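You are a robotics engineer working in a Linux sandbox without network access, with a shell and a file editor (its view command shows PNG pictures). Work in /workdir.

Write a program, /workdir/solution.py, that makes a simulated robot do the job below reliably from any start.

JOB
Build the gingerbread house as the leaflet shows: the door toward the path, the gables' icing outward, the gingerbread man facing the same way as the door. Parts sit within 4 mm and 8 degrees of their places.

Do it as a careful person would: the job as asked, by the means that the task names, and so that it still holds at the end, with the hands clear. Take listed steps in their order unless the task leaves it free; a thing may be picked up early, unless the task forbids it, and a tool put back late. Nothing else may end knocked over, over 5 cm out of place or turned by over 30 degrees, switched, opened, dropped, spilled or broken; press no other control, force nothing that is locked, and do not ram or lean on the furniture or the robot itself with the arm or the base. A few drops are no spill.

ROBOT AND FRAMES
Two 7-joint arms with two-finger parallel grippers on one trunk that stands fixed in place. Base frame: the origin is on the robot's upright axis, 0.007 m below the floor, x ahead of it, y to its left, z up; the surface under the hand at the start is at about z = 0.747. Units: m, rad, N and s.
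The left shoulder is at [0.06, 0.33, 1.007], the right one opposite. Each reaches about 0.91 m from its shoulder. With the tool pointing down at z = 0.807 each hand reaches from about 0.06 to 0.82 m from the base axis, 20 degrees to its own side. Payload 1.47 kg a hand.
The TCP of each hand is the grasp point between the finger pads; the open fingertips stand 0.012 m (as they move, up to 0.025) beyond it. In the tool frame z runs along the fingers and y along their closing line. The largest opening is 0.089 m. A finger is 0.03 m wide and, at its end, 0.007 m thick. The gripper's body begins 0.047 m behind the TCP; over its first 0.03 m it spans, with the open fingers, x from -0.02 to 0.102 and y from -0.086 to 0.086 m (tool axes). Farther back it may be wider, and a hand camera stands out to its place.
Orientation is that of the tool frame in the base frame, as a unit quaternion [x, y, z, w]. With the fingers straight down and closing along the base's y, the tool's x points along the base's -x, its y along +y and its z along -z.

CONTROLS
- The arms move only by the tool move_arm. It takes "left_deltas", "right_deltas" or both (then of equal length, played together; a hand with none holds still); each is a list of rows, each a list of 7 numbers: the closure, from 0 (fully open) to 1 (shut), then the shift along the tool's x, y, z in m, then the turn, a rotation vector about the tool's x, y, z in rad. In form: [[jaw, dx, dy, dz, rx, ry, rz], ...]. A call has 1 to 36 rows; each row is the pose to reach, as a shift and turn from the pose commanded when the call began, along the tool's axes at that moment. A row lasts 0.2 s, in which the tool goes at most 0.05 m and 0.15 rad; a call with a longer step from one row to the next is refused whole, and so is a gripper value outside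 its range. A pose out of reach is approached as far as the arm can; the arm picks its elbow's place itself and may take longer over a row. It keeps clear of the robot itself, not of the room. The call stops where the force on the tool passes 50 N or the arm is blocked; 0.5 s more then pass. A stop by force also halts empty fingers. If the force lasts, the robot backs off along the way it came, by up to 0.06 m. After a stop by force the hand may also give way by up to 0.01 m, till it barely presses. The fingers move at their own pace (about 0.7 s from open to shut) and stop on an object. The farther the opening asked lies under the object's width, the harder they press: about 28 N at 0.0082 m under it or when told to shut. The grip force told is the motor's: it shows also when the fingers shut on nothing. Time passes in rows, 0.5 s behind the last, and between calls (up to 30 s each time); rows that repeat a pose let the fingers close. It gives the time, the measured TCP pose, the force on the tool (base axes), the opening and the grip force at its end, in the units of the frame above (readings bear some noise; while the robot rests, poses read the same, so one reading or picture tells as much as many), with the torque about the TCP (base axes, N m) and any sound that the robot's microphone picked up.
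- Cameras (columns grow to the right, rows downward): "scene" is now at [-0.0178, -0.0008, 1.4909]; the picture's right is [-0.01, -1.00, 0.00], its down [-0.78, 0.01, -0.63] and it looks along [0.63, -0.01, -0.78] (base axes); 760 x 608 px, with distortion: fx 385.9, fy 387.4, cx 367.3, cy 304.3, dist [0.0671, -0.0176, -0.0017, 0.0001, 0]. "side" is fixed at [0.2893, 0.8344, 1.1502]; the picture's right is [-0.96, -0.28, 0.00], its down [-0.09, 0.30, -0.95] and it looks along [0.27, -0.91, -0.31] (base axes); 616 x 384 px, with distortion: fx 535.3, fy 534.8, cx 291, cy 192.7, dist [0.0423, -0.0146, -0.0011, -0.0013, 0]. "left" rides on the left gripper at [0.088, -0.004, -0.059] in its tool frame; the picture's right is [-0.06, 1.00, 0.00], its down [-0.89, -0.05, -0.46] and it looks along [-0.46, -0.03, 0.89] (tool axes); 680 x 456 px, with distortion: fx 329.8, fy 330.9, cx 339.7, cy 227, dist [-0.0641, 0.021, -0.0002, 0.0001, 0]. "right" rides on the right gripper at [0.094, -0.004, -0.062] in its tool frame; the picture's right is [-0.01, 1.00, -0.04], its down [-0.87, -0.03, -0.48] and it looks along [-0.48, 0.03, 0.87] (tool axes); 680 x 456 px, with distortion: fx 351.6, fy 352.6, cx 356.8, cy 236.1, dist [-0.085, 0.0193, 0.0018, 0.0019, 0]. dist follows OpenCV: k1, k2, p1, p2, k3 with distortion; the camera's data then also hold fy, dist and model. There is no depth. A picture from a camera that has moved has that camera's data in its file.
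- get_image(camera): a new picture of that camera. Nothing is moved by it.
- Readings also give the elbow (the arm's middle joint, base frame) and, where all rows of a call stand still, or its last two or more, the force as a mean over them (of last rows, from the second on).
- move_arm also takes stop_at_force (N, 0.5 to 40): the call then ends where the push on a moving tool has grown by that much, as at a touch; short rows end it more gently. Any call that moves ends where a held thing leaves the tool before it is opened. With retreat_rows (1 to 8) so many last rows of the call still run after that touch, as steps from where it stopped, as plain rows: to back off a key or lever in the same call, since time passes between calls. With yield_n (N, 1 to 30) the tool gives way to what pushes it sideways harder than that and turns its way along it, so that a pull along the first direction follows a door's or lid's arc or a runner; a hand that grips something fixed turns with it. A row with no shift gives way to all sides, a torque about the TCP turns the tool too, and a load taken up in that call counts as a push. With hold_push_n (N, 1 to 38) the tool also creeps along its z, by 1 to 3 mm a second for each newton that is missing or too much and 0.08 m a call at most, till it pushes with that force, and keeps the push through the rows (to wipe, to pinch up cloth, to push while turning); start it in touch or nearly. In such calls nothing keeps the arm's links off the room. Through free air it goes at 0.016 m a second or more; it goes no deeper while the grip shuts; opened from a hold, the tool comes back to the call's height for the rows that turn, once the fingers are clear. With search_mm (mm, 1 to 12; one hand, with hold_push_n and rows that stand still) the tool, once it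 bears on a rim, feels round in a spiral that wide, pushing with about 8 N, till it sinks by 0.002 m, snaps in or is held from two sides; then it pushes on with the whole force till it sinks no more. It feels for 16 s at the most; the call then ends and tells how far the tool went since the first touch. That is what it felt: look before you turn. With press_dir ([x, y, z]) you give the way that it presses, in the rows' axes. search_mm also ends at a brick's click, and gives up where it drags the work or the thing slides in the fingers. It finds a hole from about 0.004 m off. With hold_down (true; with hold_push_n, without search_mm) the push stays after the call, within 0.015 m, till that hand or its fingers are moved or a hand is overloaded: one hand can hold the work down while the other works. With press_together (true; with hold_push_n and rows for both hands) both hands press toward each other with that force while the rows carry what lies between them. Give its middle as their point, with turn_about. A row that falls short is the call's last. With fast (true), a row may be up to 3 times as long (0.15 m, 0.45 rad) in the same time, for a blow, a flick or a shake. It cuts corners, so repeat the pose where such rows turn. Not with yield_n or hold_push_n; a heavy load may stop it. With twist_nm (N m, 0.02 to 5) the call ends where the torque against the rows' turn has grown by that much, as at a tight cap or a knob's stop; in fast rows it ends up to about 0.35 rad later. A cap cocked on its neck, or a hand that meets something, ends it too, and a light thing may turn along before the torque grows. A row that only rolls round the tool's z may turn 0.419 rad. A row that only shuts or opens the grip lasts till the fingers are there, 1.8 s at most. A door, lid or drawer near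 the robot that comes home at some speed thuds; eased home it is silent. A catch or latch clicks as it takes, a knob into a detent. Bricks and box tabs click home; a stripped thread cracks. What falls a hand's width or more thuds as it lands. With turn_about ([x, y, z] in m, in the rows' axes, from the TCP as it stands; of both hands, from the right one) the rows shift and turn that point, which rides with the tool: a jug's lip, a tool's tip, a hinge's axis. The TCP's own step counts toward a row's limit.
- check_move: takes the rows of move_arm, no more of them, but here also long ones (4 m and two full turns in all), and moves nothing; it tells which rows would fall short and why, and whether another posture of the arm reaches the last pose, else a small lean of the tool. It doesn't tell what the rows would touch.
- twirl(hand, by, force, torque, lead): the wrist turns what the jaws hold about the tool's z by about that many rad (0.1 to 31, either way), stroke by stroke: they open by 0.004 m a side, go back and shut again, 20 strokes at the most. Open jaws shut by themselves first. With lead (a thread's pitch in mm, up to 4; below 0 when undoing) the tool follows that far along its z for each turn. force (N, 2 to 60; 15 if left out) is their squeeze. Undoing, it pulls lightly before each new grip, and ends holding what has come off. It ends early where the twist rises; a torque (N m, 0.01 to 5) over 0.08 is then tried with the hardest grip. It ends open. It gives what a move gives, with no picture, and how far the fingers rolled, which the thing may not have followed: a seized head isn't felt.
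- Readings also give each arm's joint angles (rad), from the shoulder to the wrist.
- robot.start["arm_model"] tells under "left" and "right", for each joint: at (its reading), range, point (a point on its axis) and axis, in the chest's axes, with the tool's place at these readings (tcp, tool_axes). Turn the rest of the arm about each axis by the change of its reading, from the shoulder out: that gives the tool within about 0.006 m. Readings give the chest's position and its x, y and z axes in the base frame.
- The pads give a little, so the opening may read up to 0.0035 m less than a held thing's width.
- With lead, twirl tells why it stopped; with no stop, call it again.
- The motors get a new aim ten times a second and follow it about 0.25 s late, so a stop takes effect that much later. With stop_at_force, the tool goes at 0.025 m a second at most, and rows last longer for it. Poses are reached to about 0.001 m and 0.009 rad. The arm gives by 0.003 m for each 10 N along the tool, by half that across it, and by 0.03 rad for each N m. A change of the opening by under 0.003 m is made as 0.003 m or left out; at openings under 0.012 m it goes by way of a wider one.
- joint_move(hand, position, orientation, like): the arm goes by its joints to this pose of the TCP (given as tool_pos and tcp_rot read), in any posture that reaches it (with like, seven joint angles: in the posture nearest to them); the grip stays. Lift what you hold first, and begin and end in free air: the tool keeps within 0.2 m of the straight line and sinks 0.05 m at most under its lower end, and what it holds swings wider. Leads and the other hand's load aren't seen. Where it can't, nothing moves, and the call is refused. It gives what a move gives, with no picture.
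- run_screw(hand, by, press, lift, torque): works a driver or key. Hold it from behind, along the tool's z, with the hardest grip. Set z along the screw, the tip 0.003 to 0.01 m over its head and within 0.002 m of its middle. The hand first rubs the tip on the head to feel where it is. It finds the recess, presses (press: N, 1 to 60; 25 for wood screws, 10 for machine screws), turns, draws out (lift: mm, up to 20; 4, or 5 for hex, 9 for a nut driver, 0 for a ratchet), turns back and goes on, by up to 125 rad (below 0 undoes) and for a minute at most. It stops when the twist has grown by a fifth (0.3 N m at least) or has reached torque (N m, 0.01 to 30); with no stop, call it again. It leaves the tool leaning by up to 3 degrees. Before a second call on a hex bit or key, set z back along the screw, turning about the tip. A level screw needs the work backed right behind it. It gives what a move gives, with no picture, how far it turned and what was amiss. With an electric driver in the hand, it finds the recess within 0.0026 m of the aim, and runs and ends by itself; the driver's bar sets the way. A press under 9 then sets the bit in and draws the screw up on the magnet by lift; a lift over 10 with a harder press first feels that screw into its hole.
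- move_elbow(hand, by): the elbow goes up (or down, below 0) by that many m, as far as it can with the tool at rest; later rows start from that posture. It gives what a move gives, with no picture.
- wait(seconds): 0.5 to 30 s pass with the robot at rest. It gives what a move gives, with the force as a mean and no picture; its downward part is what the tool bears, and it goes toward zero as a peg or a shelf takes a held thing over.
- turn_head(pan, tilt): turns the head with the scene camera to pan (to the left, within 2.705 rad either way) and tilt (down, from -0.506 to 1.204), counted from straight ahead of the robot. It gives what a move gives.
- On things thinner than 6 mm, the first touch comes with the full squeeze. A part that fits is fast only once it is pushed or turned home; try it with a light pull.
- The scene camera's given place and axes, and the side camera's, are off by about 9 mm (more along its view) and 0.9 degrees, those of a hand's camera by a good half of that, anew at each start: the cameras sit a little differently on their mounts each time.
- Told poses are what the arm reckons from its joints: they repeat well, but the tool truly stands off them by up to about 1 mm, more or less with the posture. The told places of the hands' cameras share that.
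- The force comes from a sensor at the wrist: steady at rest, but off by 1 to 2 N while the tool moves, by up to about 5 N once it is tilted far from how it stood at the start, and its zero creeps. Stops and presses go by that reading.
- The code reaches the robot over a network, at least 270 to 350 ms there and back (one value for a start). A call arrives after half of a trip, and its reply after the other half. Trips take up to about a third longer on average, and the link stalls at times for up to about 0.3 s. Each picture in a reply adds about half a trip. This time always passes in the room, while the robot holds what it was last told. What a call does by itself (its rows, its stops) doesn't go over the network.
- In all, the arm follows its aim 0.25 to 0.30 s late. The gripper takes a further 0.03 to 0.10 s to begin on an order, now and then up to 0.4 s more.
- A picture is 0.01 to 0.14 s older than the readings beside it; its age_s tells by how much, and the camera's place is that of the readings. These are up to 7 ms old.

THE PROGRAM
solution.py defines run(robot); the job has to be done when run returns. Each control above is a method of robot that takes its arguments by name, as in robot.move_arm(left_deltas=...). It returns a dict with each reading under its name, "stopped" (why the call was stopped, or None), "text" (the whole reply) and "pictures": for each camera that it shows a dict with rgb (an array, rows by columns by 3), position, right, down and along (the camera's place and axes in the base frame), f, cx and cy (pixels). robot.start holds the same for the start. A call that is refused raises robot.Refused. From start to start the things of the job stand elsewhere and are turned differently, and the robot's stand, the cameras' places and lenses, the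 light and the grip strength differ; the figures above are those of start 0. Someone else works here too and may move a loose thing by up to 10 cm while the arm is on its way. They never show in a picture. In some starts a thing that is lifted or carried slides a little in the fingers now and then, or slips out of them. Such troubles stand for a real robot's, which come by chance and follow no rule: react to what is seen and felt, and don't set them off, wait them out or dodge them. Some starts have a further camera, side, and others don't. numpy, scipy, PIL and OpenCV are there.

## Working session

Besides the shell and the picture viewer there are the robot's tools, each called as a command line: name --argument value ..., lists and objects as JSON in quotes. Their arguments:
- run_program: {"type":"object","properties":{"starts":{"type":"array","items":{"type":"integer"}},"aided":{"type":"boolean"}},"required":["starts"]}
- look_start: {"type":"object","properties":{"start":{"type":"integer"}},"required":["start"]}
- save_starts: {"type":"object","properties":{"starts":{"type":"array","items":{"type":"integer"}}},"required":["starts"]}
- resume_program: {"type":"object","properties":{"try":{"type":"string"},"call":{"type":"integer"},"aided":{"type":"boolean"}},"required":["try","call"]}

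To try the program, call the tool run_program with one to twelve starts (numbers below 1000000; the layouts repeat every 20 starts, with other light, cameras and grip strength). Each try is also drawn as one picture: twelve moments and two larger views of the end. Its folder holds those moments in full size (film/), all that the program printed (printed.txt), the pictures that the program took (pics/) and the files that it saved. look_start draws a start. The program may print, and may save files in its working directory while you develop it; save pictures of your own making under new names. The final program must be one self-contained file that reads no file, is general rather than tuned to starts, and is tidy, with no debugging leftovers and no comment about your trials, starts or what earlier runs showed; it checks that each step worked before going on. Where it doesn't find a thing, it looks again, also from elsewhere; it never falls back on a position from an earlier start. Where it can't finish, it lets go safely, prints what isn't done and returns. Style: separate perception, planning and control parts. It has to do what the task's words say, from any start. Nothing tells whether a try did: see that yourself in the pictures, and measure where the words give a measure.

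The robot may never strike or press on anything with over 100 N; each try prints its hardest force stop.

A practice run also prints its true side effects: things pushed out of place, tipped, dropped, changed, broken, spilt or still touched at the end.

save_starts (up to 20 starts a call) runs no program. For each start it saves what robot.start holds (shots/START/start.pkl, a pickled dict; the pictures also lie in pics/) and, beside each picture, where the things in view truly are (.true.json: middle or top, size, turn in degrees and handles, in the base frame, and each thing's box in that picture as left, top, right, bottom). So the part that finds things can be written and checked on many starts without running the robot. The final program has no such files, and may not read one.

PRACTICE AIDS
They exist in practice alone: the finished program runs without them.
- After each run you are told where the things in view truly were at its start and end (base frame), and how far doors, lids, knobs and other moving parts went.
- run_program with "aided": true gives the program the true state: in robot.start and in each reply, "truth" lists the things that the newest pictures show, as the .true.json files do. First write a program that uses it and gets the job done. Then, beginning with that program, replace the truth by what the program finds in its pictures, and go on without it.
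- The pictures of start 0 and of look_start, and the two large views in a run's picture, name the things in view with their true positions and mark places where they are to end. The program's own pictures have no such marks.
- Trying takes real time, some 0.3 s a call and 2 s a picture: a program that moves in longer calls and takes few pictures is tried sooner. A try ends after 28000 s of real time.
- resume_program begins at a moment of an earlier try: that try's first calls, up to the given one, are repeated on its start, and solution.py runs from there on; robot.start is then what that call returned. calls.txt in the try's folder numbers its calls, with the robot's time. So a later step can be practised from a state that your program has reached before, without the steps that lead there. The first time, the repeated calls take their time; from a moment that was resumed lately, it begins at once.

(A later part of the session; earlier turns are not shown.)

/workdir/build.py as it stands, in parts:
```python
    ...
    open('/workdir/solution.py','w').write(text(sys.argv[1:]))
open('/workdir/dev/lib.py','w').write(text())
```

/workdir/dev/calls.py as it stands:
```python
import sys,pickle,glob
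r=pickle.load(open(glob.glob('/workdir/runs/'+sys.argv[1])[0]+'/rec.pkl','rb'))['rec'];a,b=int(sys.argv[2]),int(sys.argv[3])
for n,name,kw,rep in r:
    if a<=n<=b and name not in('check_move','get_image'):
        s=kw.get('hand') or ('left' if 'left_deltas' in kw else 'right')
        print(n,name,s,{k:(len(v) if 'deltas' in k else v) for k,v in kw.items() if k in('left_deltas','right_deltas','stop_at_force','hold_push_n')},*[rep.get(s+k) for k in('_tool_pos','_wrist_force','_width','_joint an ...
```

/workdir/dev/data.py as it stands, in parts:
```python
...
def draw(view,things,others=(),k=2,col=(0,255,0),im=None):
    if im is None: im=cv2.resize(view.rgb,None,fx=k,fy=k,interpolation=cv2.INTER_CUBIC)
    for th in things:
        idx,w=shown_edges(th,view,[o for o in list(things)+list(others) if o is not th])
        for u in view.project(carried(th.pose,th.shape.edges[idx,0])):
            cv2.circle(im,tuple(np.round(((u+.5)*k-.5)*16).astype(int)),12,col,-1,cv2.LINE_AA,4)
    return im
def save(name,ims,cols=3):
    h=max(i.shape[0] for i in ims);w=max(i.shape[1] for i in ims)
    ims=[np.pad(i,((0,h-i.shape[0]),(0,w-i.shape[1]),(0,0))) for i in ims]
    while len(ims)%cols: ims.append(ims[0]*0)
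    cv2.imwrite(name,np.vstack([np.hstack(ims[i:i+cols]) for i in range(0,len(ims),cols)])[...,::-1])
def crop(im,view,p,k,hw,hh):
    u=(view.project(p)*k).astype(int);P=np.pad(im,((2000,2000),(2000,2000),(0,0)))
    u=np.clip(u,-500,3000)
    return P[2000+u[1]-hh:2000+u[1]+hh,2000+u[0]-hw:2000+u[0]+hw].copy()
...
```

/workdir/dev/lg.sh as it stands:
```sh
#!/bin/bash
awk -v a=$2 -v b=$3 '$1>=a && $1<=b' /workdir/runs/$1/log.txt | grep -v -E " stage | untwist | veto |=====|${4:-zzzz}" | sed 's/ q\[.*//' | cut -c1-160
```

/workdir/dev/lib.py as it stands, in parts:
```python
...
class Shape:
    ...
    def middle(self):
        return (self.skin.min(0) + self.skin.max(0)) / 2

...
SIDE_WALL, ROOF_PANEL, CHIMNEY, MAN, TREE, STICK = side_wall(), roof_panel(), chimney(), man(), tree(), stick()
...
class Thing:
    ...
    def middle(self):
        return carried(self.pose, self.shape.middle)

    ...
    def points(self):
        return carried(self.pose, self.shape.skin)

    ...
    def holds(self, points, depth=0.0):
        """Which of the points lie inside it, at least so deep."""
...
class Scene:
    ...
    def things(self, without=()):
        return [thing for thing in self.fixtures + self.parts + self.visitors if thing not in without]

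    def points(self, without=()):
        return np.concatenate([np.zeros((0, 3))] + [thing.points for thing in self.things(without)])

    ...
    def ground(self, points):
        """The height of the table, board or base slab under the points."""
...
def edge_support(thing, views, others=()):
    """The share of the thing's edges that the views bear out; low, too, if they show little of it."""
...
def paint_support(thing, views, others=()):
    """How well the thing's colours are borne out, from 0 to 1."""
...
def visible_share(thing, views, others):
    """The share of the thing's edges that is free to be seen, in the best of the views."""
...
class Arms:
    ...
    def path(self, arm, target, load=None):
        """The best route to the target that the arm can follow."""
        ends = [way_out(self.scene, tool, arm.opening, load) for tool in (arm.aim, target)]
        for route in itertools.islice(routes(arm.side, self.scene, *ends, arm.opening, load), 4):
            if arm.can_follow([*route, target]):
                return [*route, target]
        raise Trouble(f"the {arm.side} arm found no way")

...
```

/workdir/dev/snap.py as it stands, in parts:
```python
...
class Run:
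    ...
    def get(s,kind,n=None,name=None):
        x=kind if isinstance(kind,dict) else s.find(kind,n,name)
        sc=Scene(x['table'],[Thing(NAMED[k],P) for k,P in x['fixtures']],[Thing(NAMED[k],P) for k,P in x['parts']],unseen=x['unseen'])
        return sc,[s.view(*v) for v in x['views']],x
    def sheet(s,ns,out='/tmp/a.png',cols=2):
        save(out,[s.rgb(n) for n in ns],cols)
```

run_program --starts '[201,202,203,205,206,208,209,217,219,220]' --aided true

```text
start 201: the program ran to its end; ended at 1633 s after 735 calls; force stops 0; side effects: none; picture: runs/040_start201/film.png
truly, at the start (base frame, m): house base middle [0.471, 0.065, 0.761], turned -82.0 degrees; door gable middle [0.449, 0.305, 0.81], turned 103.0 degrees; window gable middle [0.513, 0.319, 0.81], turned 103.0 degrees; side wall middle [0.34, 0.28, 0.792], turned 103.0 degrees; roof panel middle [0.331, -0.193, 0.771], turned 154.0 degrees; side wall middle [0.393, 0.292, 0.792], turned 103.0 degrees; roof panel middle [0.474, -0.176, 0.771], turned -117.0 degrees; gingerbread chimney middle [0.396, -0.293, 0.778], turned -142.0 degrees; gingerbread tree middle [0.298, 0.227, 0.795], turned -77.0 degrees; gingerbread man middle [0.3, 0.296, 0.792], turned -68.0 degrees; peppermint stick middle [0.434, -0.25, 0.785], turned 3.0 degrees; peppermint stick middle [0.516, -0.258, 0.785], turned 113.0 degrees; roof board middle [0.434, -0.202, 0.76], turned -73.0 degrees; gingerbread leaflet middle [0.74, -0.018, 0.881], turned -86.0 degrees; gingerbread board middle [0.4, 0.294, 0.759], turned -77.0 degrees
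truly, at the end (base frame, m): house base middle [0.471, 0.065, 0.761], turned -82.0 degrees; door gable middle [0.452, 0.062, 0.811], turned -82.0 degrees; window gable middle [0.55, 0.076, 0.811], turned 98.0 degrees; side wall middle [0.495, 0.115, 0.793], turned 8.0 degrees; roof panel middle [0.508, 0.032, 0.853], turned 98.0 degrees; side wall middle [0.507, 0.023, 0.793], turned -171.0 degrees; roof panel middle [0.496, 0.107, 0.853], turned 98.0 degrees; gingerbread chimney middle [0.501, 0.069, 0.885], turned 98.0 degrees; gingerbread tree middle [0.427, 0.151, 0.796], turned -81.0 degrees; gingerbread man middle [0.455, -0.031, 0.793], turned -82.0 degrees; peppermint stick middle [0.394, 0.09, 0.786], turned 56.0 degrees; peppermint stick middle [0.404, 0.019, 0.786], turned -5.0 degrees; gingerbread board middle [0.4, 0.294, 0.759], turned -77.0 degrees; red t-shirt middle [0.51, -0.774, 0.78], its own corners (two of the hem, then the upper outer ends) [[0.589, -0.764, 0.75], [0.518, -0.777, 0.75], [0.455, -0.678, 0.75], [0.57, -0.847, 0.75]], the middle of its top edge [0.425, -0.757, 0.754], 21% lying open
door gable: injected drop
roof panel: injected drop
tree: injected drop
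peppermint stick: injected drop
peppermint stick: injected drop
The gingerbread house is built.

start 202: the program ran to its end; ended at 1965 s after 878 calls; force stops 0; side effects: none; picture: runs/040_start202/film.png
truly, at the start (base frame, m): house base middle [0.646, 0.046, 0.759], turned -101.0 degrees; door gable middle [0.607, 0.282, 0.808], turned 81.0 degrees; window gable middle [0.693, 0.278, 0.808], turned 88.0 degrees; side wall middle [0.516, 0.284, 0.79], turned 88.0 degrees; roof panel middle [0.497, -0.177, 0.769], turned 60.0 degrees; side wall middle [0.57, 0.282, 0.79], turned 88.0 degrees; roof panel middle [0.645, -0.218, 0.769], turned 70.0 degrees; gingerbread chimney middle [0.446, -0.232, 0.776], turned 60.0 degrees; gingerbread tree middle [0.465, 0.328, 0.793], turned 88.0 degrees; gingerbread man middle [0.462, 0.244, 0.79], turned 88.0 degrees; peppermint stick middle [0.555, -0.246, 0.783], turned -109.0 degrees; peppermint stick middle [0.606, -0.279, 0.783], turned 56.0 degrees; gingerbread board middle [0.578, 0.282, 0.757], turned -92.0 degrees; roof board middle [0.566, -0.215, 0.758], turned -112.0 degrees
truly, at the end (base frame, m): house base middle [0.646, 0.046, 0.759], turned -101.0 degrees; door gable middle [0.627, 0.05, 0.809], turned -101.0 degrees; window gable middle [0.724, 0.031, 0.809], turned 79.0 degrees; side wall middle [0.668, -0.005, 0.791], turned -10.0 degrees; roof panel middle [0.684, 0.077, 0.852], turned 79.0 degrees; side wall middle [0.685, 0.086, 0.791], turned -11.0 degrees; roof panel middle [0.669, 0.003, 0.852], turned -101.0 degrees; gingerbread chimney middle [0.676, 0.04, 0.883], turned 79.0 degrees; gingerbread tree middle [0.634, 0.141, 0.794], turned 79.0 degrees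; gingerbread man middle [0.599, -0.039, 0.791], turned -101.0 degrees; peppermint stick middle [0.582, 0.095, 0.784], turned -60.0 degrees; peppermint stick middle [0.568, 0.024, 0.784], turned -60.0 degrees
door gable: the part slipped out of the fingers
side wall: injected drop
side wall: injected drop
chimney: injected drop
gingerbread man: injected drop
tree: injected drop
peppermint stick: injected drop
peppermint stick: injected drop
The gingerbread house is built.

start 203: the program ran to its end; ended at 1831 s after 807 calls; force stops 0; side effects: none; picture: runs/040_start203/film.png
truly, at the start (base frame, m): house base middle [0.479, -0.007, 0.758], turned -80.0 degrees; door gable middle [0.507, 0.231, 0.808], turned -78.0 degrees; window gable middle [0.463, 0.243, 0.808], turned -85.0 degrees; side wall middle [0.352, 0.233, 0.789], turned 95.0 degrees; roof panel middle [0.398, -0.254, 0.769], turned 108.0 degrees; side wall middle [0.383, 0.243, 0.789], turned 102.0 degrees; roof panel middle [0.534, -0.207, 0.769], turned -85.0 degrees; gingerbread chimney middle [0.401, -0.367, 0.776], turned 51.0 degrees; gingerbread tree middle [0.303, 0.186, 0.792], turned 95.0 degrees; gingerbread man middle [0.313, 0.256, 0.789], turned 102.0 degrees; peppermint stick middle [0.462, -0.327, 0.783], turned 99.0 degrees; peppermint stick middle [0.562, -0.287, 0.783], turned -38.0 degrees; roof board middle [0.475, -0.263, 0.758], turned -82.0 degrees; gingerbread board middle [0.414, 0.239, 0.756], turned -85.0 degrees; gingerbread leaflet middle [0.775, -0.037, 0.879], turned -90.0 degrees
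truly, at the end (base frame, m): house base middle [0.479, -0.006, 0.758], turned -80.0 degrees; door gable middle [0.46, -0.01, 0.809], turned -80.0 degrees; window gable middle [0.557, 0.007, 0.809], turned 100.0 degrees; side wall middle [0.5, 0.044, 0.79], turned -170.0 degrees; roof panel middle [0.501, 0.036, 0.851], turned 100.0 degrees; side wall middle [0.517, -0.047, 0.79], turned -170.0 degrees; roof panel middle [0.515, -0.039, 0.851], turned 100.0 degrees; gingerbread chimney middle [0.508, -0.002, 0.883], turned -80.0 degrees; gingerbread tree middle [0.433, 0.079, 0.793], turned -79.0 degrees; gingerbread man middle [0.467, -0.101, 0.79], turned -80.0 degrees; peppermint stick middle [0.402, 0.017, 0.784], turned -152.0 degrees; peppermint stick middle [0.415, -0.055, 0.784], turned -8.0 degrees; gingerbread board middle [0.414, 0.239, 0.756], turned -85.0 degrees; roof board middle [0.475, -0.263, 0.758], turned -82.0 degrees
side wall: injected drop
roof panel: injected drop
chimney: injected drop
peppermint stick: injected drop
peppermint stick: the part slipped out of the fingers
The gingerbread house is built.

start 205: the program ran to its end; ended at 2378 s after 984 calls; force stops 0; side effects: none; picture: runs/040_start205/film.png
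truly, at the start (base frame, m): house base middle [0.48, 0.036, 0.749], turned -80.0 degrees; door gable middle [0.51, 0.266, 0.798], turned 96.0 degrees; window gable middle [0.445, 0.259, 0.798], turned 96.0 degrees; side wall middle [0.334, 0.246, 0.78], turned 96.0 degrees; roof panel middle [0.366, -0.233, 0.759], turned 6.0 degrees; side wall middle [0.388, 0.253, 0.78], turned 96.0 degrees; roof panel middle [0.502, -0.195, 0.759], turned -108.0 degrees; gingerbread chimney middle [0.285, -0.335, 0.753], turned -175.0 degrees; gingerbread tree middle [0.286, 0.199, 0.783], turned -84.0 degrees; gingerbread man middle [0.295, 0.284, 0.78], turned -85.0 degrees; peppermint stick middle [0.428, -0.31, 0.773], turned -159.0 degrees; peppermint stick middle [0.507, -0.292, 0.773], turned 121.0 degrees; gingerbread board middle [0.396, 0.253, 0.747], turned -84.0 degrees; roof board middle [0.441, -0.231, 0.748], turned -84.0 degrees; gingerbread leaflet middle [0.744, 0.022, 0.869], turned -79.0 degrees
truly, at the end (base frame, m): house base middle [0.48, 0.036, 0.749], turned -80.0 degrees; door gable middle [0.461, 0.033, 0.799], turned -80.0 degrees; window gable middle [0.558, 0.049, 0.799], turned 100.0 degrees; side wall middle [0.501, 0.087, 0.781], turned 10.0 degrees; roof panel middle [0.501, 0.078, 0.842], turned -80.0 degrees; side wall middle [0.517, -0.004, 0.781], turned -170.0 degrees; roof panel middle [0.549, -0.208, 0.76], turned -150.0 degrees; gingerbread chimney middle [0.285, -0.335, 0.753], turned -175.0 degrees; gingerbread tree middle [0.286, 0.199, 0.783], turned -84.0 degrees; gingerbread man middle [0.295, 0.284, 0.78], turned -85.0 degrees; peppermint stick middle [0.428, -0.31, 0.773], turned -159.0 degrees; peppermint stick middle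 [0.507, -0.292, 0.773], turned 121.0 degrees; gingerbread board middle [0.396, 0.253, 0.747], turned -84.0 degrees; roof board middle [0.441, -0.231, 0.748], turned -84.0 degrees
door gable: injected drop
side wall: injected drop
roof panel: injected drop
roof panel: the fingers missed it
roof panel: the fingers missed it
roof panel: the fingers missed it
roof panel: the fingers missed it
roof panel: the fingers missed it
roof panel: the fingers missed it
roof panel: the fingers missed it
roof panel: the fingers missed it
roof panel: the fingers missed it
roof panel: the right arm was held up
roof panel: the right arm was held up
roof panel: the fingers missed it
roof panel: the left arm was held up
roof panel: the fingers missed it
roof panel: the fingers missed it
roof panel: the fingers missed it
Stopped: the roof panel would not go in its place.
Not in place: roof panel, chimney, gingerbread man, tree, peppermint stick, peppermint stick

start 206: the program ran to its end; ended at 2190 s after 967 calls; force stops 0; side effects: none; picture: runs/040_start206/film.png
truly, at the start (base frame, m): house base middle [0.492, -0.096, 0.76], turned -101.0 degrees; door gable middle [0.558, 0.147, 0.81], turned -90.0 degrees; window gable middle [0.478, 0.148, 0.81], turned -90.0 degrees; side wall middle [0.381, 0.146, 0.791], turned 90.0 degrees; roof panel middle [0.371, -0.37, 0.771], turned 22.0 degrees; side wall middle [0.435, 0.147, 0.791], turned 90.0 degrees; roof panel middle [0.517, -0.346, 0.771], turned -56.0 degrees; gingerbread chimney middle [0.306, -0.442, 0.778], turned 145.0 degrees; gingerbread tree middle [0.328, 0.104, 0.794], turned 90.0 degrees; gingerbread man middle [0.328, 0.188, 0.791], turned 90.0 degrees; peppermint stick middle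 [0.412, -0.452, 0.785], turned 169.0 degrees; peppermint stick middle [0.506, -0.435, 0.785], turned 98.0 degrees; gingerbread board middle [0.443, 0.147, 0.758], turned -90.0 degrees; roof board middle [0.415, -0.371, 0.76], turned -90.0 degrees; gingerbread leaflet middle [0.764, -0.158, 0.881], turned -83.0 degrees
truly, at the end (base frame, m): house base middle [0.492, -0.096, 0.76], turned -101.0 degrees; door gable middle [0.474, -0.093, 0.811], turned -101.0 degrees; window gable middle [0.57, -0.112, 0.811], turned 79.0 degrees; side wall middle [0.513, -0.148, 0.792], turned -11.0 degrees; roof panel middle [0.516, -0.14, 0.853], turned 79.0 degrees; side wall middle [0.533, -0.057, 0.792], turned 169.0 degrees; roof panel middle [0.53, -0.065, 0.853], turned -101.0 degrees; gingerbread chimney middle [0.522, -0.103, 0.885], turned -101.0 degrees; gingerbread tree middle [0.48, 0.0, 0.795], turned -101.0 degrees; gingerbread man middle [0.445, -0.18, 0.792], turned -101.0 degrees; peppermint stick middle [0.429, -0.047, 0.786], turned -68.0 degrees; peppermint stick middle [0.414, -0.118, 0.786], turned -165.0 degrees; roof board middle [0.415, -0.371, 0.76], turned -90.0 degrees
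side wall: injected drop
chimney: it is not where it was
gingerbread man: injected drop
tree: injected drop
peppermint stick: injected drop
The gingerbread house is built.

start 208: the program ran to its end; ended at 2038 s after 906 calls; force stops 0; side effects: none; picture: runs/040_start208/film.png
truly, at the start (base frame, m): house base middle [0.529, 0.058, 0.742], turned 5.0 degrees; door gable middle [0.585, 0.342, 0.792], turned -64.0 degrees; window gable middle [0.562, 0.317, 0.792], turned -63.0 degrees; side wall middle [0.444, 0.264, 0.773], turned 115.0 degrees; roof panel middle [0.456, -0.168, 0.753], turned -38.0 degrees; side wall middle [0.493, 0.287, 0.773], turned 115.0 degrees; roof panel middle [0.609, -0.147, 0.753], turned 22.0 degrees; gingerbread chimney middle [0.397, -0.276, 0.76], turned 117.0 degrees; gingerbread tree middle [0.367, 0.264, 0.776], turned 116.0 degrees; gingerbread man middle [0.414, 0.204, 0.773], turned 115.0 degrees; peppermint stick middle [0.52, -0.279, 0.767], turned 170.0 degrees; peppermint stick middle [0.57, -0.272, 0.767], turned -168.0 degrees; roof board middle [0.491, -0.208, 0.742], turned -75.0 degrees; gingerbread board middle [0.5, 0.291, 0.74], turned -65.0 degrees; gingerbread leaflet middle [0.82, -0.028, 0.863], turned -93.0 degrees
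truly, at the end (base frame, m): house base middle [0.529, 0.058, 0.742], turned 5.0 degrees; door gable middle [0.531, 0.039, 0.793], turned 6.0 degrees; window gable middle [0.522, 0.137, 0.793], turned -175.0 degrees; side wall middle [0.572, 0.093, 0.774], turned 96.0 degrees; roof panel middle [0.488, 0.085, 0.835], turned 6.0 degrees; side wall middle [0.48, 0.083, 0.774], turned -85.0 degrees; roof panel middle [0.564, 0.092, 0.835], turned 6.0 degrees; gingerbread chimney middle [0.526, 0.089, 0.866], turned 6.0 degrees; gingerbread tree middle [0.441, 0.019, 0.777], turned 5.0 degrees; gingerbread man middle [0.624, 0.037, 0.774], turned 5.0 degrees; peppermint stick middle [0.501, -0.017, 0.768], turned -159.0 degrees; peppermint stick middle [0.572, -0.011, 0.768], turned 107.0 degrees; gingerbread board middle [0.5, 0.291, 0.74], turned -65.0 degrees
door gable: injected drop
window gable: injected drop
side wall: injected drop
roof panel: injected drop
peppermint stick: injected drop
peppermint stick: injected drop
The gingerbread house is built.

start 209: the program ran to its end; ended at 2119 s after 989 calls; force stops 0; side effects: none; picture: runs/040_start209/film.png
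truly, at the start (base frame, m): house base middle [0.516, -0.011, 0.743], turned -94.0 degrees; door gable middle [0.467, 0.232, 0.793], turned 99.0 degrees; window gable middle [0.507, 0.231, 0.793], turned 90.0 degrees; side wall middle [0.356, 0.215, 0.774], turned 99.0 degrees; roof panel middle [0.417, -0.262, 0.754], turned 87.0 degrees; side wall middle [0.393, 0.211, 0.774], turned 102.0 degrees; roof panel middle [0.593, -0.268, 0.754], turned -110.0 degrees; gingerbread chimney middle [0.384, -0.346, 0.761], turned 111.0 degrees; gingerbread tree middle [0.31, 0.165, 0.777], turned 100.0 degrees; gingerbread man middle [0.297, 0.248, 0.774], turned -81.0 degrees; peppermint stick middle [0.479, -0.346, 0.768], turned 24.0 degrees; peppermint stick middle [0.559, -0.353, 0.768], turned 125.0 degrees; gingerbread board middle [0.417, 0.224, 0.741], turned -81.0 degrees; roof board middle [0.491, -0.287, 0.743], turned -84.0 degrees; gingerbread leaflet middle [0.773, 0.0, 0.864], turned -90.0 degrees
truly, at the end (base frame, m): house base middle [0.516, -0.012, 0.743], turned -94.0 degrees; door gable middle [0.497, -0.01, 0.794], turned -94.0 degrees; window gable middle [0.595, -0.017, 0.794], turned 86.0 degrees; side wall middle [0.55, 0.033, 0.775], turned -3.0 degrees; roof panel middle [0.549, 0.024, 0.836], turned 86.0 degrees; side wall middle [0.543, -0.06, 0.775], turned 176.0 degrees; roof panel middle [0.544, -0.052, 0.836], turned 86.0 degrees; gingerbread chimney middle [0.546, -0.014, 0.867], turned -94.0 degrees; gingerbread tree middle [0.492, 0.082, 0.778], turned -94.0 degrees; gingerbread man middle [0.48, -0.101, 0.775], turned -94.0 degrees; peppermint stick middle [0.447, 0.029, 0.769], turned 154.0 degrees; peppermint stick middle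 [0.442, -0.043, 0.769], turned -78.0 degrees; roof board middle [0.491, -0.287, 0.743], turned -84.0 degrees; gingerbread board middle [0.417, 0.224, 0.741], turned -81.0 degrees
door gable: injected drop
door gable: the part slipped out of the fingers
window gable: injected drop
side wall: the left arm was held up
chimney: injected drop
peppermint stick: injected drop
peppermint stick: the part slipped out of the fingers
peppermint stick: injected drop
peppermint stick: it is not where it was
The gingerbread house is built.

start 217: the program ran to its end; ended at 1534 s after 694 calls; force stops 0; side effects: none; picture: runs/040_start217/film.png
truly, at the start (base frame, m): house base middle [0.551, -0.01, 0.749], turned -7.0 degrees; door gable middle [0.516, 0.233, 0.799], turned 95.0 degrees; window gable middle [0.581, 0.238, 0.799], turned -85.0 degrees; side wall middle [0.405, 0.224, 0.78], turned 95.0 degrees; roof panel middle [0.462, -0.247, 0.76], turned 99.0 degrees; side wall middle [0.459, 0.228, 0.78], turned 95.0 degrees; roof panel middle [0.618, -0.284, 0.76], turned 98.0 degrees; gingerbread chimney middle [0.445, -0.347, 0.767], turned 167.0 degrees; gingerbread tree middle [0.355, 0.178, 0.783], turned 95.0 degrees; gingerbread man middle [0.349, 0.261, 0.78], turned 94.0 degrees; peppermint stick middle [0.544, -0.36, 0.774], turned 69.0 degrees; peppermint stick middle [0.595, -0.373, 0.774], turned 81.0 degrees; gingerbread board middle [0.467, 0.229, 0.747], turned -85.0 degrees; roof board middle [0.543, -0.298, 0.749], turned -90.0 degrees
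truly, at the end (base frame, m): house base middle [0.551, -0.01, 0.749], turned -7.0 degrees; door gable middle [0.549, -0.03, 0.8], turned -7.0 degrees; window gable middle [0.561, 0.068, 0.8], turned 173.0 degrees; side wall middle [0.508, 0.024, 0.781], turned -97.0 degrees; roof panel middle [0.593, 0.015, 0.842], turned -7.0 degrees; side wall middle [0.601, 0.014, 0.781], turned 83.0 degrees; roof panel middle [0.517, 0.025, 0.842], turned 173.0 degrees; gingerbread chimney middle [0.555, 0.02, 0.874], turned 173.0 degrees; gingerbread tree middle [0.456, -0.029, 0.784], turned -7.0 degrees; gingerbread man middle [0.64, -0.052, 0.781], turned -7.0 degrees; peppermint stick middle [0.579, -0.086, 0.775], turned 55.0 degrees; peppermint stick middle [0.507, -0.078, 0.775], turned -79.0 degrees
side wall: injected drop
side wall: injected drop
tree: injected drop
peppermint stick: injected drop
The gingerbread house is built.

start 219: the program ran to its end; ended at 2109 s after 941 calls; force stops 0; side effects: none; picture: runs/040_start219/film.png
truly, at the start (base frame, m): house base middle [0.577, -0.04, 0.756], turned -165.0 degrees; door gable middle [0.658, 0.205, 0.805], turned 91.0 degrees; window gable middle [0.593, 0.204, 0.805], turned -89.0 degrees; side wall middle [0.481, 0.202, 0.787], turned 91.0 degrees; roof panel middle [0.46, -0.239, 0.766], turned -114.0 degrees; side wall middle [0.535, 0.203, 0.787], turned 91.0 degrees; roof panel middle [0.605, -0.275, 0.766], turned -98.0 degrees; gingerbread chimney middle [0.441, -0.313, 0.773], turned 43.0 degrees; gingerbread tree middle [0.429, 0.159, 0.79], turned 91.0 degrees; gingerbread man middle [0.445, 0.224, 0.787], turned 94.0 degrees; peppermint stick middle [0.49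, -0.358, 0.78], turned 42.0 degrees; peppermint stick middle [0.597, -0.353, 0.78], turned 165.0 degrees; gingerbread board middle [0.543, 0.203, 0.754], turned -89.0 degrees; roof board middle [0.52, -0.298, 0.755], turned -102.0 degrees
truly, at the end (base frame, m): house base middle [0.577, -0.04, 0.756], turned -165.0 degrees; door gable middle [0.572, -0.022, 0.806], turned -165.0 degrees; window gable middle [0.597, -0.116, 0.806], turned 14.0 degrees; side wall middle [0.629, -0.057, 0.788], turned -76.0 degrees; roof panel middle [0.548, -0.079, 0.849], turned -165.0 degrees; side wall middle [0.539, -0.08, 0.788], turned 105.0 degrees; roof panel middle [0.621, -0.06, 0.849], turned -165.0 degrees; gingerbread chimney middle [0.585, -0.07, 0.88], turned 15.0 degrees; gingerbread tree middle [0.658, 0.014, 0.791], turned 15.0 degrees; gingerbread man middle [0.48, -0.035, 0.788], turned -166.0 degrees; peppermint stick middle [0.523, 0.021, 0.781], turned -7.0 degrees; peppermint stick middle [0.593, 0.039, 0.781], turned -106.0 degrees; roof board middle [0.52, -0.298, 0.755], turned -102.0 degrees
window gable: injected drop
side wall: injected drop
side wall: injected drop
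roof panel: injected drop
chimney: injected drop
gingerbread man: injected drop
peppermint stick: injected drop
The gingerbread house is built.

start 220: the program ran to its end; ended at 1401 s after 647 calls; force stops 0; side effects: none; picture: runs/040_start220/film.png
truly, at the start (base frame, m): house base middle [0.598, 0.034, 0.759], turned 108.0 degrees; door gable middle [0.681, 0.278, 0.809], turned 93.0 degrees; window gable middle [0.633, 0.284, 0.809], turned 94.0 degrees; side wall middle [0.521, 0.275, 0.79], turned -86.0 degrees; roof panel middle [0.466, -0.208, 0.77], turned -150.0 degrees; side wall middle [0.575, 0.279, 0.79], turned 94.0 degrees; roof panel middle [0.622, -0.209, 0.77], turned -101.0 degrees; gingerbread chimney middle [0.444, -0.325, 0.772], turned 85.0 degrees; gingerbread tree middle [0.471, 0.229, 0.793], turned -86.0 degrees; gingerbread man middle [0.465, 0.313, 0.79], turned -86.0 degrees; peppermint stick middle [0.55, -0.318, 0.784], turned 152.0 degrees; peppermint stick middle [0.611, -0.327, 0.784], turned -2.0 degrees; roof board middle [0.554, -0.238, 0.759], turned -98.0 degrees; gingerbread board middle [0.583, 0.28, 0.757], turned -86.0 degrees
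truly, at the end (base frame, m): house base middle [0.598, 0.034, 0.759], turned 108.0 degrees; door gable middle [0.616, 0.04, 0.81], turned 108.0 degrees; window gable middle [0.523, 0.009, 0.81], turned -72.0 degrees; side wall middle [0.584, -0.019, 0.791], turned 18.0 degrees; roof panel middle [0.558, 0.061, 0.852], turned -72.0 degrees; side wall middle [0.556, 0.069, 0.791], turned -162.0 degrees; roof panel middle [0.582, -0.011, 0.852], turned 108.0 degrees; gingerbread chimney middle [0.57, 0.025, 0.884], turned -72.0 degrees; gingerbread tree middle [0.655, -0.045, 0.794], turned -72.0 degrees; gingerbread man middle [0.599, 0.131, 0.791], turned 108.0 degrees; peppermint stick middle [0.678, 0.021, 0.785], turned -126.0 degrees; peppermint stick middle [0.656, 0.091, 0.785], turned -1.0 degrees
tree: injected drop
peppermint stick: injected drop
The gingerbread house is built.
```

```bash
cd /workdir; ls runs/040_start205; n=$(grep -m1 "fingers missed" runs/040_start205/log.txt | cut -d' ' -f1); dev/lg.sh 040_start205 $((n-50)) $((n+110)) "anchor|base True|refit (pepp|chim|door|wind|side)" | cut -c1-150
```

```text
calls.txt
film
film.png
log.txt
pics
pics0.pkl
pics1.pkl
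pics2.pkl
pics3.pkl
pics4.pkl
pics5.pkl
printed.txt
rec.pkl
solution.py
397 876 fixture house base 8 1.16 [0.3 0.2 0.1][-0. -0. 0.]
397 876 scan [502.6 13.4 736.5] 8 lost []
397 876 found roof panel [595.8 71.7 747.1] up [-0.45, 0.02, -0.89] 0.81 0.75 0.00
401 915 plan right roof panel w19 pen0.6 cost 1.0 tilt 30>5 from [ 365.9 -233.4 759. ] 49s
404 920 refit roof panel 1 1.18 [ 0.1 -0. -0.1][-0.1 0.1 0.1] T-me [-0. 0.4 0.1] tilt 0/0.1
406 922 refit roof panel 1 1.14 [-0.2 -0.1 0. ][-0. -0. 0.2] T-me [0.2 0.5 0.1] tilt 0/0.2
408 928 close True 0.0188 14.4
412 955 carry ok [502.5 85.9 904.1]
416 960 hand 2 0.93 [0. 0.1 0.1][ 0.2 -0.2 -0.1] T-me [ 0.1 -0. -0.1] tilt 35/35.3
420 965 hand 2 0.94 [ 0.1 -0. 0. ][0. 0. 0.] T-me [0. 0.3 0.4] tilt 35/35.2
422 974 lower -0.4 err [-1.1 -0.2 0.3][0.1 0. 0.2]
430 989 refit roof panel 2 1.10 [-2.4 0.1 0.3][ 0.2 -0.5 0.2] T-me [-0.2 0.9 0.6] tilt 35/35.6
431 989 plan right roof panel w0 pen0.0 cost 100.8 tilt 36>36 from [595.8 71.7 747.1] REGRIP [628.8 -84.7 759.2] 86s
435 1022 TROUBLE the fingers missed it
464 1072 fixture house base 8 1.09 [ 0.3 0.3 -0. ][-0. -0. -0.1]
464 1072 refit roof panel 8 0.97 [-0.2 -0.1 0.2][ 0.1 -0.2 0. ] T-me [-0.3 0.6 0.7] tilt 35/35.8
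464 1072 refit roof panel 8 0.66 [ 0.8 -0.1 0.2][ 0.1 -0.2 -0.9] T-me [-123.1 -23.5 -44.4] tilt 35/152.9
464 1072 scan [595.8 71.7 736.5] 8 lost []
465 1072 plan left roof panel w0 pen2.0 cost 102.1 tilt 18>18 from [596.4 71.8 746.6] REGRIP [629.1 -84.6 758.6] 65s
469 1105 TROUBLE the fingers missed it
495 1144 fixture house base 8 1.08 [-0.1 -0.1 -0.1][-0. 0. -0.]
495 1144 refit roof panel 8 0.98 [-0. -2.8 -0.1][-0.2 -0. -0.3] T-me [0.2 0.3 0.6] tilt 35/35.8
495 1144 refit roof panel 8 0.70 [ 0. 0. -0.1][ 0.2 -0.3 -0.1] T-me [-126.1 -23.5 -42.1] tilt 35/152.5
495 1144 scan [596.4 71.8 736.5] 8 lost []
496 1144 plan left roof panel w0 pen1.3 cost 101.7 tilt 36>36 from [596.5 71.8 746.6] REGRIP [575.9 230.9 758.6] 86s
499 1181 TROUBLE the fingers missed it
525 1221 fixture house base 8 1.08 [-0.1 0. 0. ][-0. 0. 0.]
525 1221 refit roof panel 8 0.98 [ 0. 0. -0.1][-0. 0.2 -0. ] T-me [0.2 0.3 0.6] tilt 35/35.6
525 1221 refit roof panel 8 0.71 [-0.1 -0. -0.2][ 0.1 -0.1 -0.1] T-me [-126.1 -23.8 -41.5] tilt 35/152.4
525 1221 scan [596.5 71.8 736.5] 8 lost []
526 1221 plan left roof panel w0 pen1.8 cost 101.9 tilt 18>18 from [596.4 71.8 746.9] REGRIP [617.6 232.4 758.9] 44s
529 1254 TROUBLE the fingers missed it
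```

```bash
cd /workdir; dev/lg.sh 040_start205 340 397 "anchor|base True|refit (pepp|chim|door|wind|side)" | cut -c1-150; grep -E "^397 " runs/040_start205/log.txt | grep stage; cat > /tmp/t13.py <<'EOF'
import sys;sys.path.insert(0,'/workdir/dev')
from snap import *
R=Run('040_start205');sc,views,x=R.get('scan',397)
sc2,_,_=R.get('plan',[s['n'] for s in R.snaps if s['kind']=='plan' and s['n']>=397][0])
ph=[p for p in sc2.parts if p.shape is ROOF_PANEL and p.middle[1]>0][0]
print((ph.points[:,2]-sc.ground(ph.points)).min(),[(t.shape.name,t.holds(ph.points).mean().round(3)) for t in sc.things() if t.holds(ph.points).any()],visible_share(ph,views,sc.things()),[round(visible_share(ph,[v],sc.things()),2) for v in views],edge_support(ph,views,sc.things()),paint_support(ph,views,sc.things()))
save('/tmp/a.png',[crop(draw(v,[ph],sc.things(),1),v,ph.middle,1,160,130) for v in views],4)
EOF
python3 /tmp/t13.py
```

```text
342 754 hand 2 0.85 [-0. 0.1 -0.1][0.1 0. 0.2] T-me [-1.1 -0.1 -0.2] tilt 1/0.5
344 762 lower 0.3 err [ 0.1 -0. 0.3][-0.2 0.1 -0.1]
352 775 icing False 46.2 [46.2, -1.1]
356 795 plan right roof panel w19 pen0.6 cost 1.0 tilt 30>5 from [ 501.5 -195.3 758.8] 28s
360 801 refit roof panel 1 1.47 [ 0.3 -0.1 -0. ][-0.1 0.1 -0.1] T-me [ 0.1 -0.2 0.2] tilt 0/0.2
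362 804 refit roof panel 1 1.36 [-0. -0.3 0. ][-0. 0.1 0. ] T-me [0.1 0.1 0.2] tilt 0/0.2
364 809 close True 0.0188 15.1
365 811 !! INJECT 29/36
367 826 TROUBLE injected drop
397 876 fixture house base 8 1.16 [0.3 0.2 0.1][-0. -0. 0.]
397 876 scan [502.6 13.4 736.5] 8 lost []
397 876 found roof panel [595.8 71.7 747.1] up [-0.45, 0.02, -0.89] 0.81 0.75 0.00
397 876 stage 0 0.78
397 876 stage 10 0.78
397 876 stage 14 0.78
397 876 stage 14 0.78
397 876 stage 14 0.78
397 876 stage 14 0.62
-0.004204896474681807 [] 0.6920903250985762 [np.float64(0.47), np.float64(0.69), np.float64(0.37), np.float64(0.37), np.float64(0.54), np.float64(0.23), np.float64(0.01), np.float64(0.14)] 0.4464808958049265 0.6569301792404454
```

View /tmp/a.png

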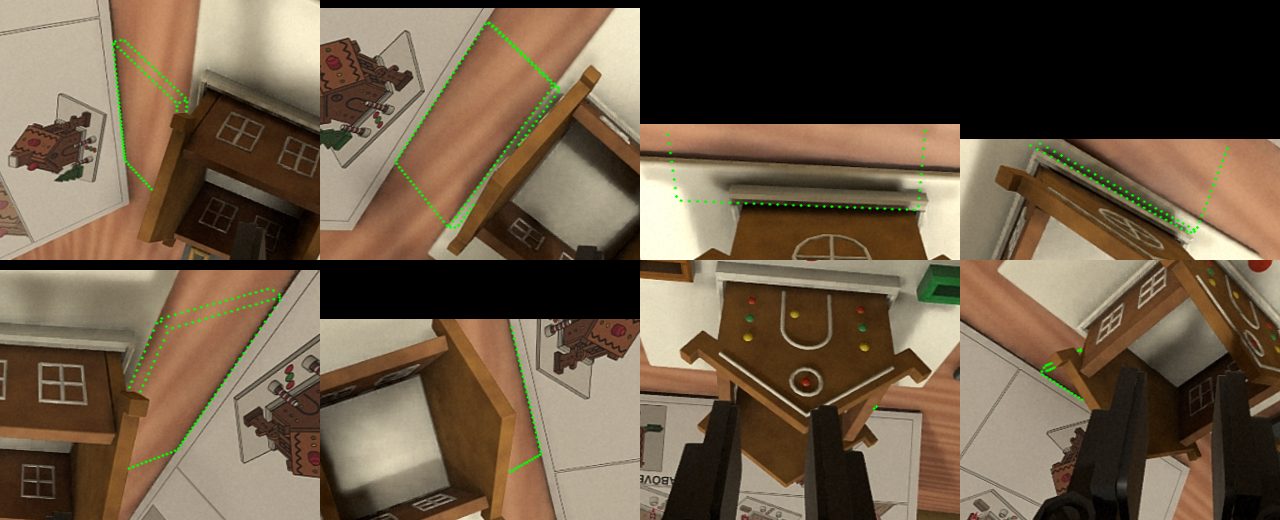

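```bash
cd /workdir; for r in 040_start205 040_start209; do for n in $(grep "was held up" runs/$r/log.txt | cut -d' ' -f1); do python3 dev/calls.py $r $((n-2)) $n | cut -c1-400; echo; done; done; grep -c "was held up" runs/040*/log.txt | tr '\n' ' '; grep -h " found " runs/040*/log.txt runs/039*/log.txt runs/035*/log.txt | grep -v "no way" | awk '{print $(NF-1)}' | sort -n | awk '{a[NR]=$1} END{print NR; for(i=1;i<=30;i++)printf "%s ",a[i]; print a[int(NR/4)],a[int(NR/2)]}'
```

```text
752 move_arm right {'right_deltas': 23} [0.611, 0.0361, 0.8458] [-0.8, 0.1, 0.7] 0.0 [0.316, 0.812, 0.264, 1.262, 0.14, 1.096, 1.478] [0.2911, -0.2401, 1.1719]  
753 move_arm right {'right_deltas': 25, 'stop_at_force': 2.5} [0.6045, 0.0509, 0.7964] [-0.3, 0.0, 1.0] 0.0 [0.33, 0.888, 0.283, 1.281, 0.115, 1.0, 1.491] [0.3, -0.2319, 1.153] stopped in row 21 (right hand): the force on the tool changed by as much as was asked; the 
754 move_arm right {'right_deltas': 31, 'hold_push_n': 4} [0.6008, 0.0722, 0.8107] [0.6, -4.1, 6.9] 0.0 [0.368, 0.902, 0.279, 1.215, 0.112, 1.045, 1.534] [0.2979, -0.222, 1.149]  

788 move_arm right {'right_deltas': 18} [0.6141, 0.0024, 0.844] [-0.9, 0.1, 0.4] 0.0 [0.272, 0.833, 0.108, 1.262, 0.571, 1.23, -1.99] [0.3011, -0.257, 1.165]  
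789 move_arm right {'right_deltas': 26, 'stop_at_force': 2.5} [0.599, 0.0306, 0.7911] [-0.5, -0.1, 1.1] 0.0 [0.312, 0.899, 0.133, 1.306, 0.581, 1.107, -2.005] [0.3072, -0.2429, 1.1489] stopped in row 25 (right hand): the force on the tool changed by as much as was asked; the 
790 move_arm right {'right_deltas': 33, 'hold_push_n': 4} [0.6095, 0.0086, 0.7654] [-1.7, 2.2, 4.9] 0.0 [0.272, 0.953, 0.136, 1.285, 0.576, 1.1, -2.058] [0.3171, -0.2511, 1.134]  

859 move_arm left {'left_deltas': 26} [0.6095, 0.1178, 0.8364] [0.6, -0.6, -0.2] 0.0 [-0.187, 0.555, 0.534, 1.819, 0.04, 0.747, 1.81] [0.2542, 0.339, 1.2321]  
860 move_arm left {'left_deltas': 24, 'stop_at_force': 2.5} [0.609, 0.1015, 0.7859] [0.6, -0.5, -0.2] 0.0 [-0.119, 0.658, 0.49, 1.817, 0.012, 0.639, 1.829] [0.2771, 0.3312, 1.2111] stopped in row 20 (left hand): the force on the tool changed by as much as was asked; the  
861 move_arm left {'left_deltas': 34, 'hold_push_n': 4} [0.6052, 0.1278, 0.7643] [0.6, -2.8, 3.5] 0.0 [-0.162, 0.672, 0.482, 1.862, 0.024, 0.597, 1.768] [0.28, 0.3412, 1.2071]  

364 move_arm left {'left_deltas': 10} [0.3755, 0.2088, 0.8646] [0.1, 0.3, -0.1] 0.0 [-0.119, -0.323, 0.496, 2.653, 0.211, 0.787, 0.728] [0.0139, 0.299, 1.2989]  
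365 move_arm left {'left_deltas': 25, 'stop_at_force': 2.5} [0.376, 0.2084, 0.8142] [0.8, -0.2, 0.4] 0.0 [-0.145, -0.166, 0.534, 2.704, 0.15, 0.586, 0.782] [0.0602, 0.3029, 1.303] stopped in row 20 (left hand): the force on the tool changed by as much as was asked; the  
366 move_arm left {'left_deltas': 27, 'hold_push_n': 4} [0.3789, 0.1892, 0.8035] [0.8, 1.0, 2.0] 0.0 [-0.141, -0.093, 0.572, 2.676, 0.093, 0.548, 0.873] [0.081, 0.3039, 1.3032]  

runs/040_start201/log.txt:0 runs/040_start202/log.txt:0 runs/040_start203/log.txt:0 runs/040_start205/log.txt:3 runs/040_start206/log.txt:0 runs/040_start208/log.txt:0 runs/040_start209/log.txt:1 runs/040_start217/log.txt:0 runs/040_start219/log.txt:0 runs/040_start220/log.txt:0 513
0.63 0.74 0.75 0.75 0.78 0.79 0.81 0.81 0.81 0.82 0.82 0.83 0.84 0.84 0.85 0.85 0.85 0.85 0.86 0.86 0.86 0.87 0.88 0.88 0.88 0.88 0.88 0.88 0.88 0.88 1.03 1.13
```

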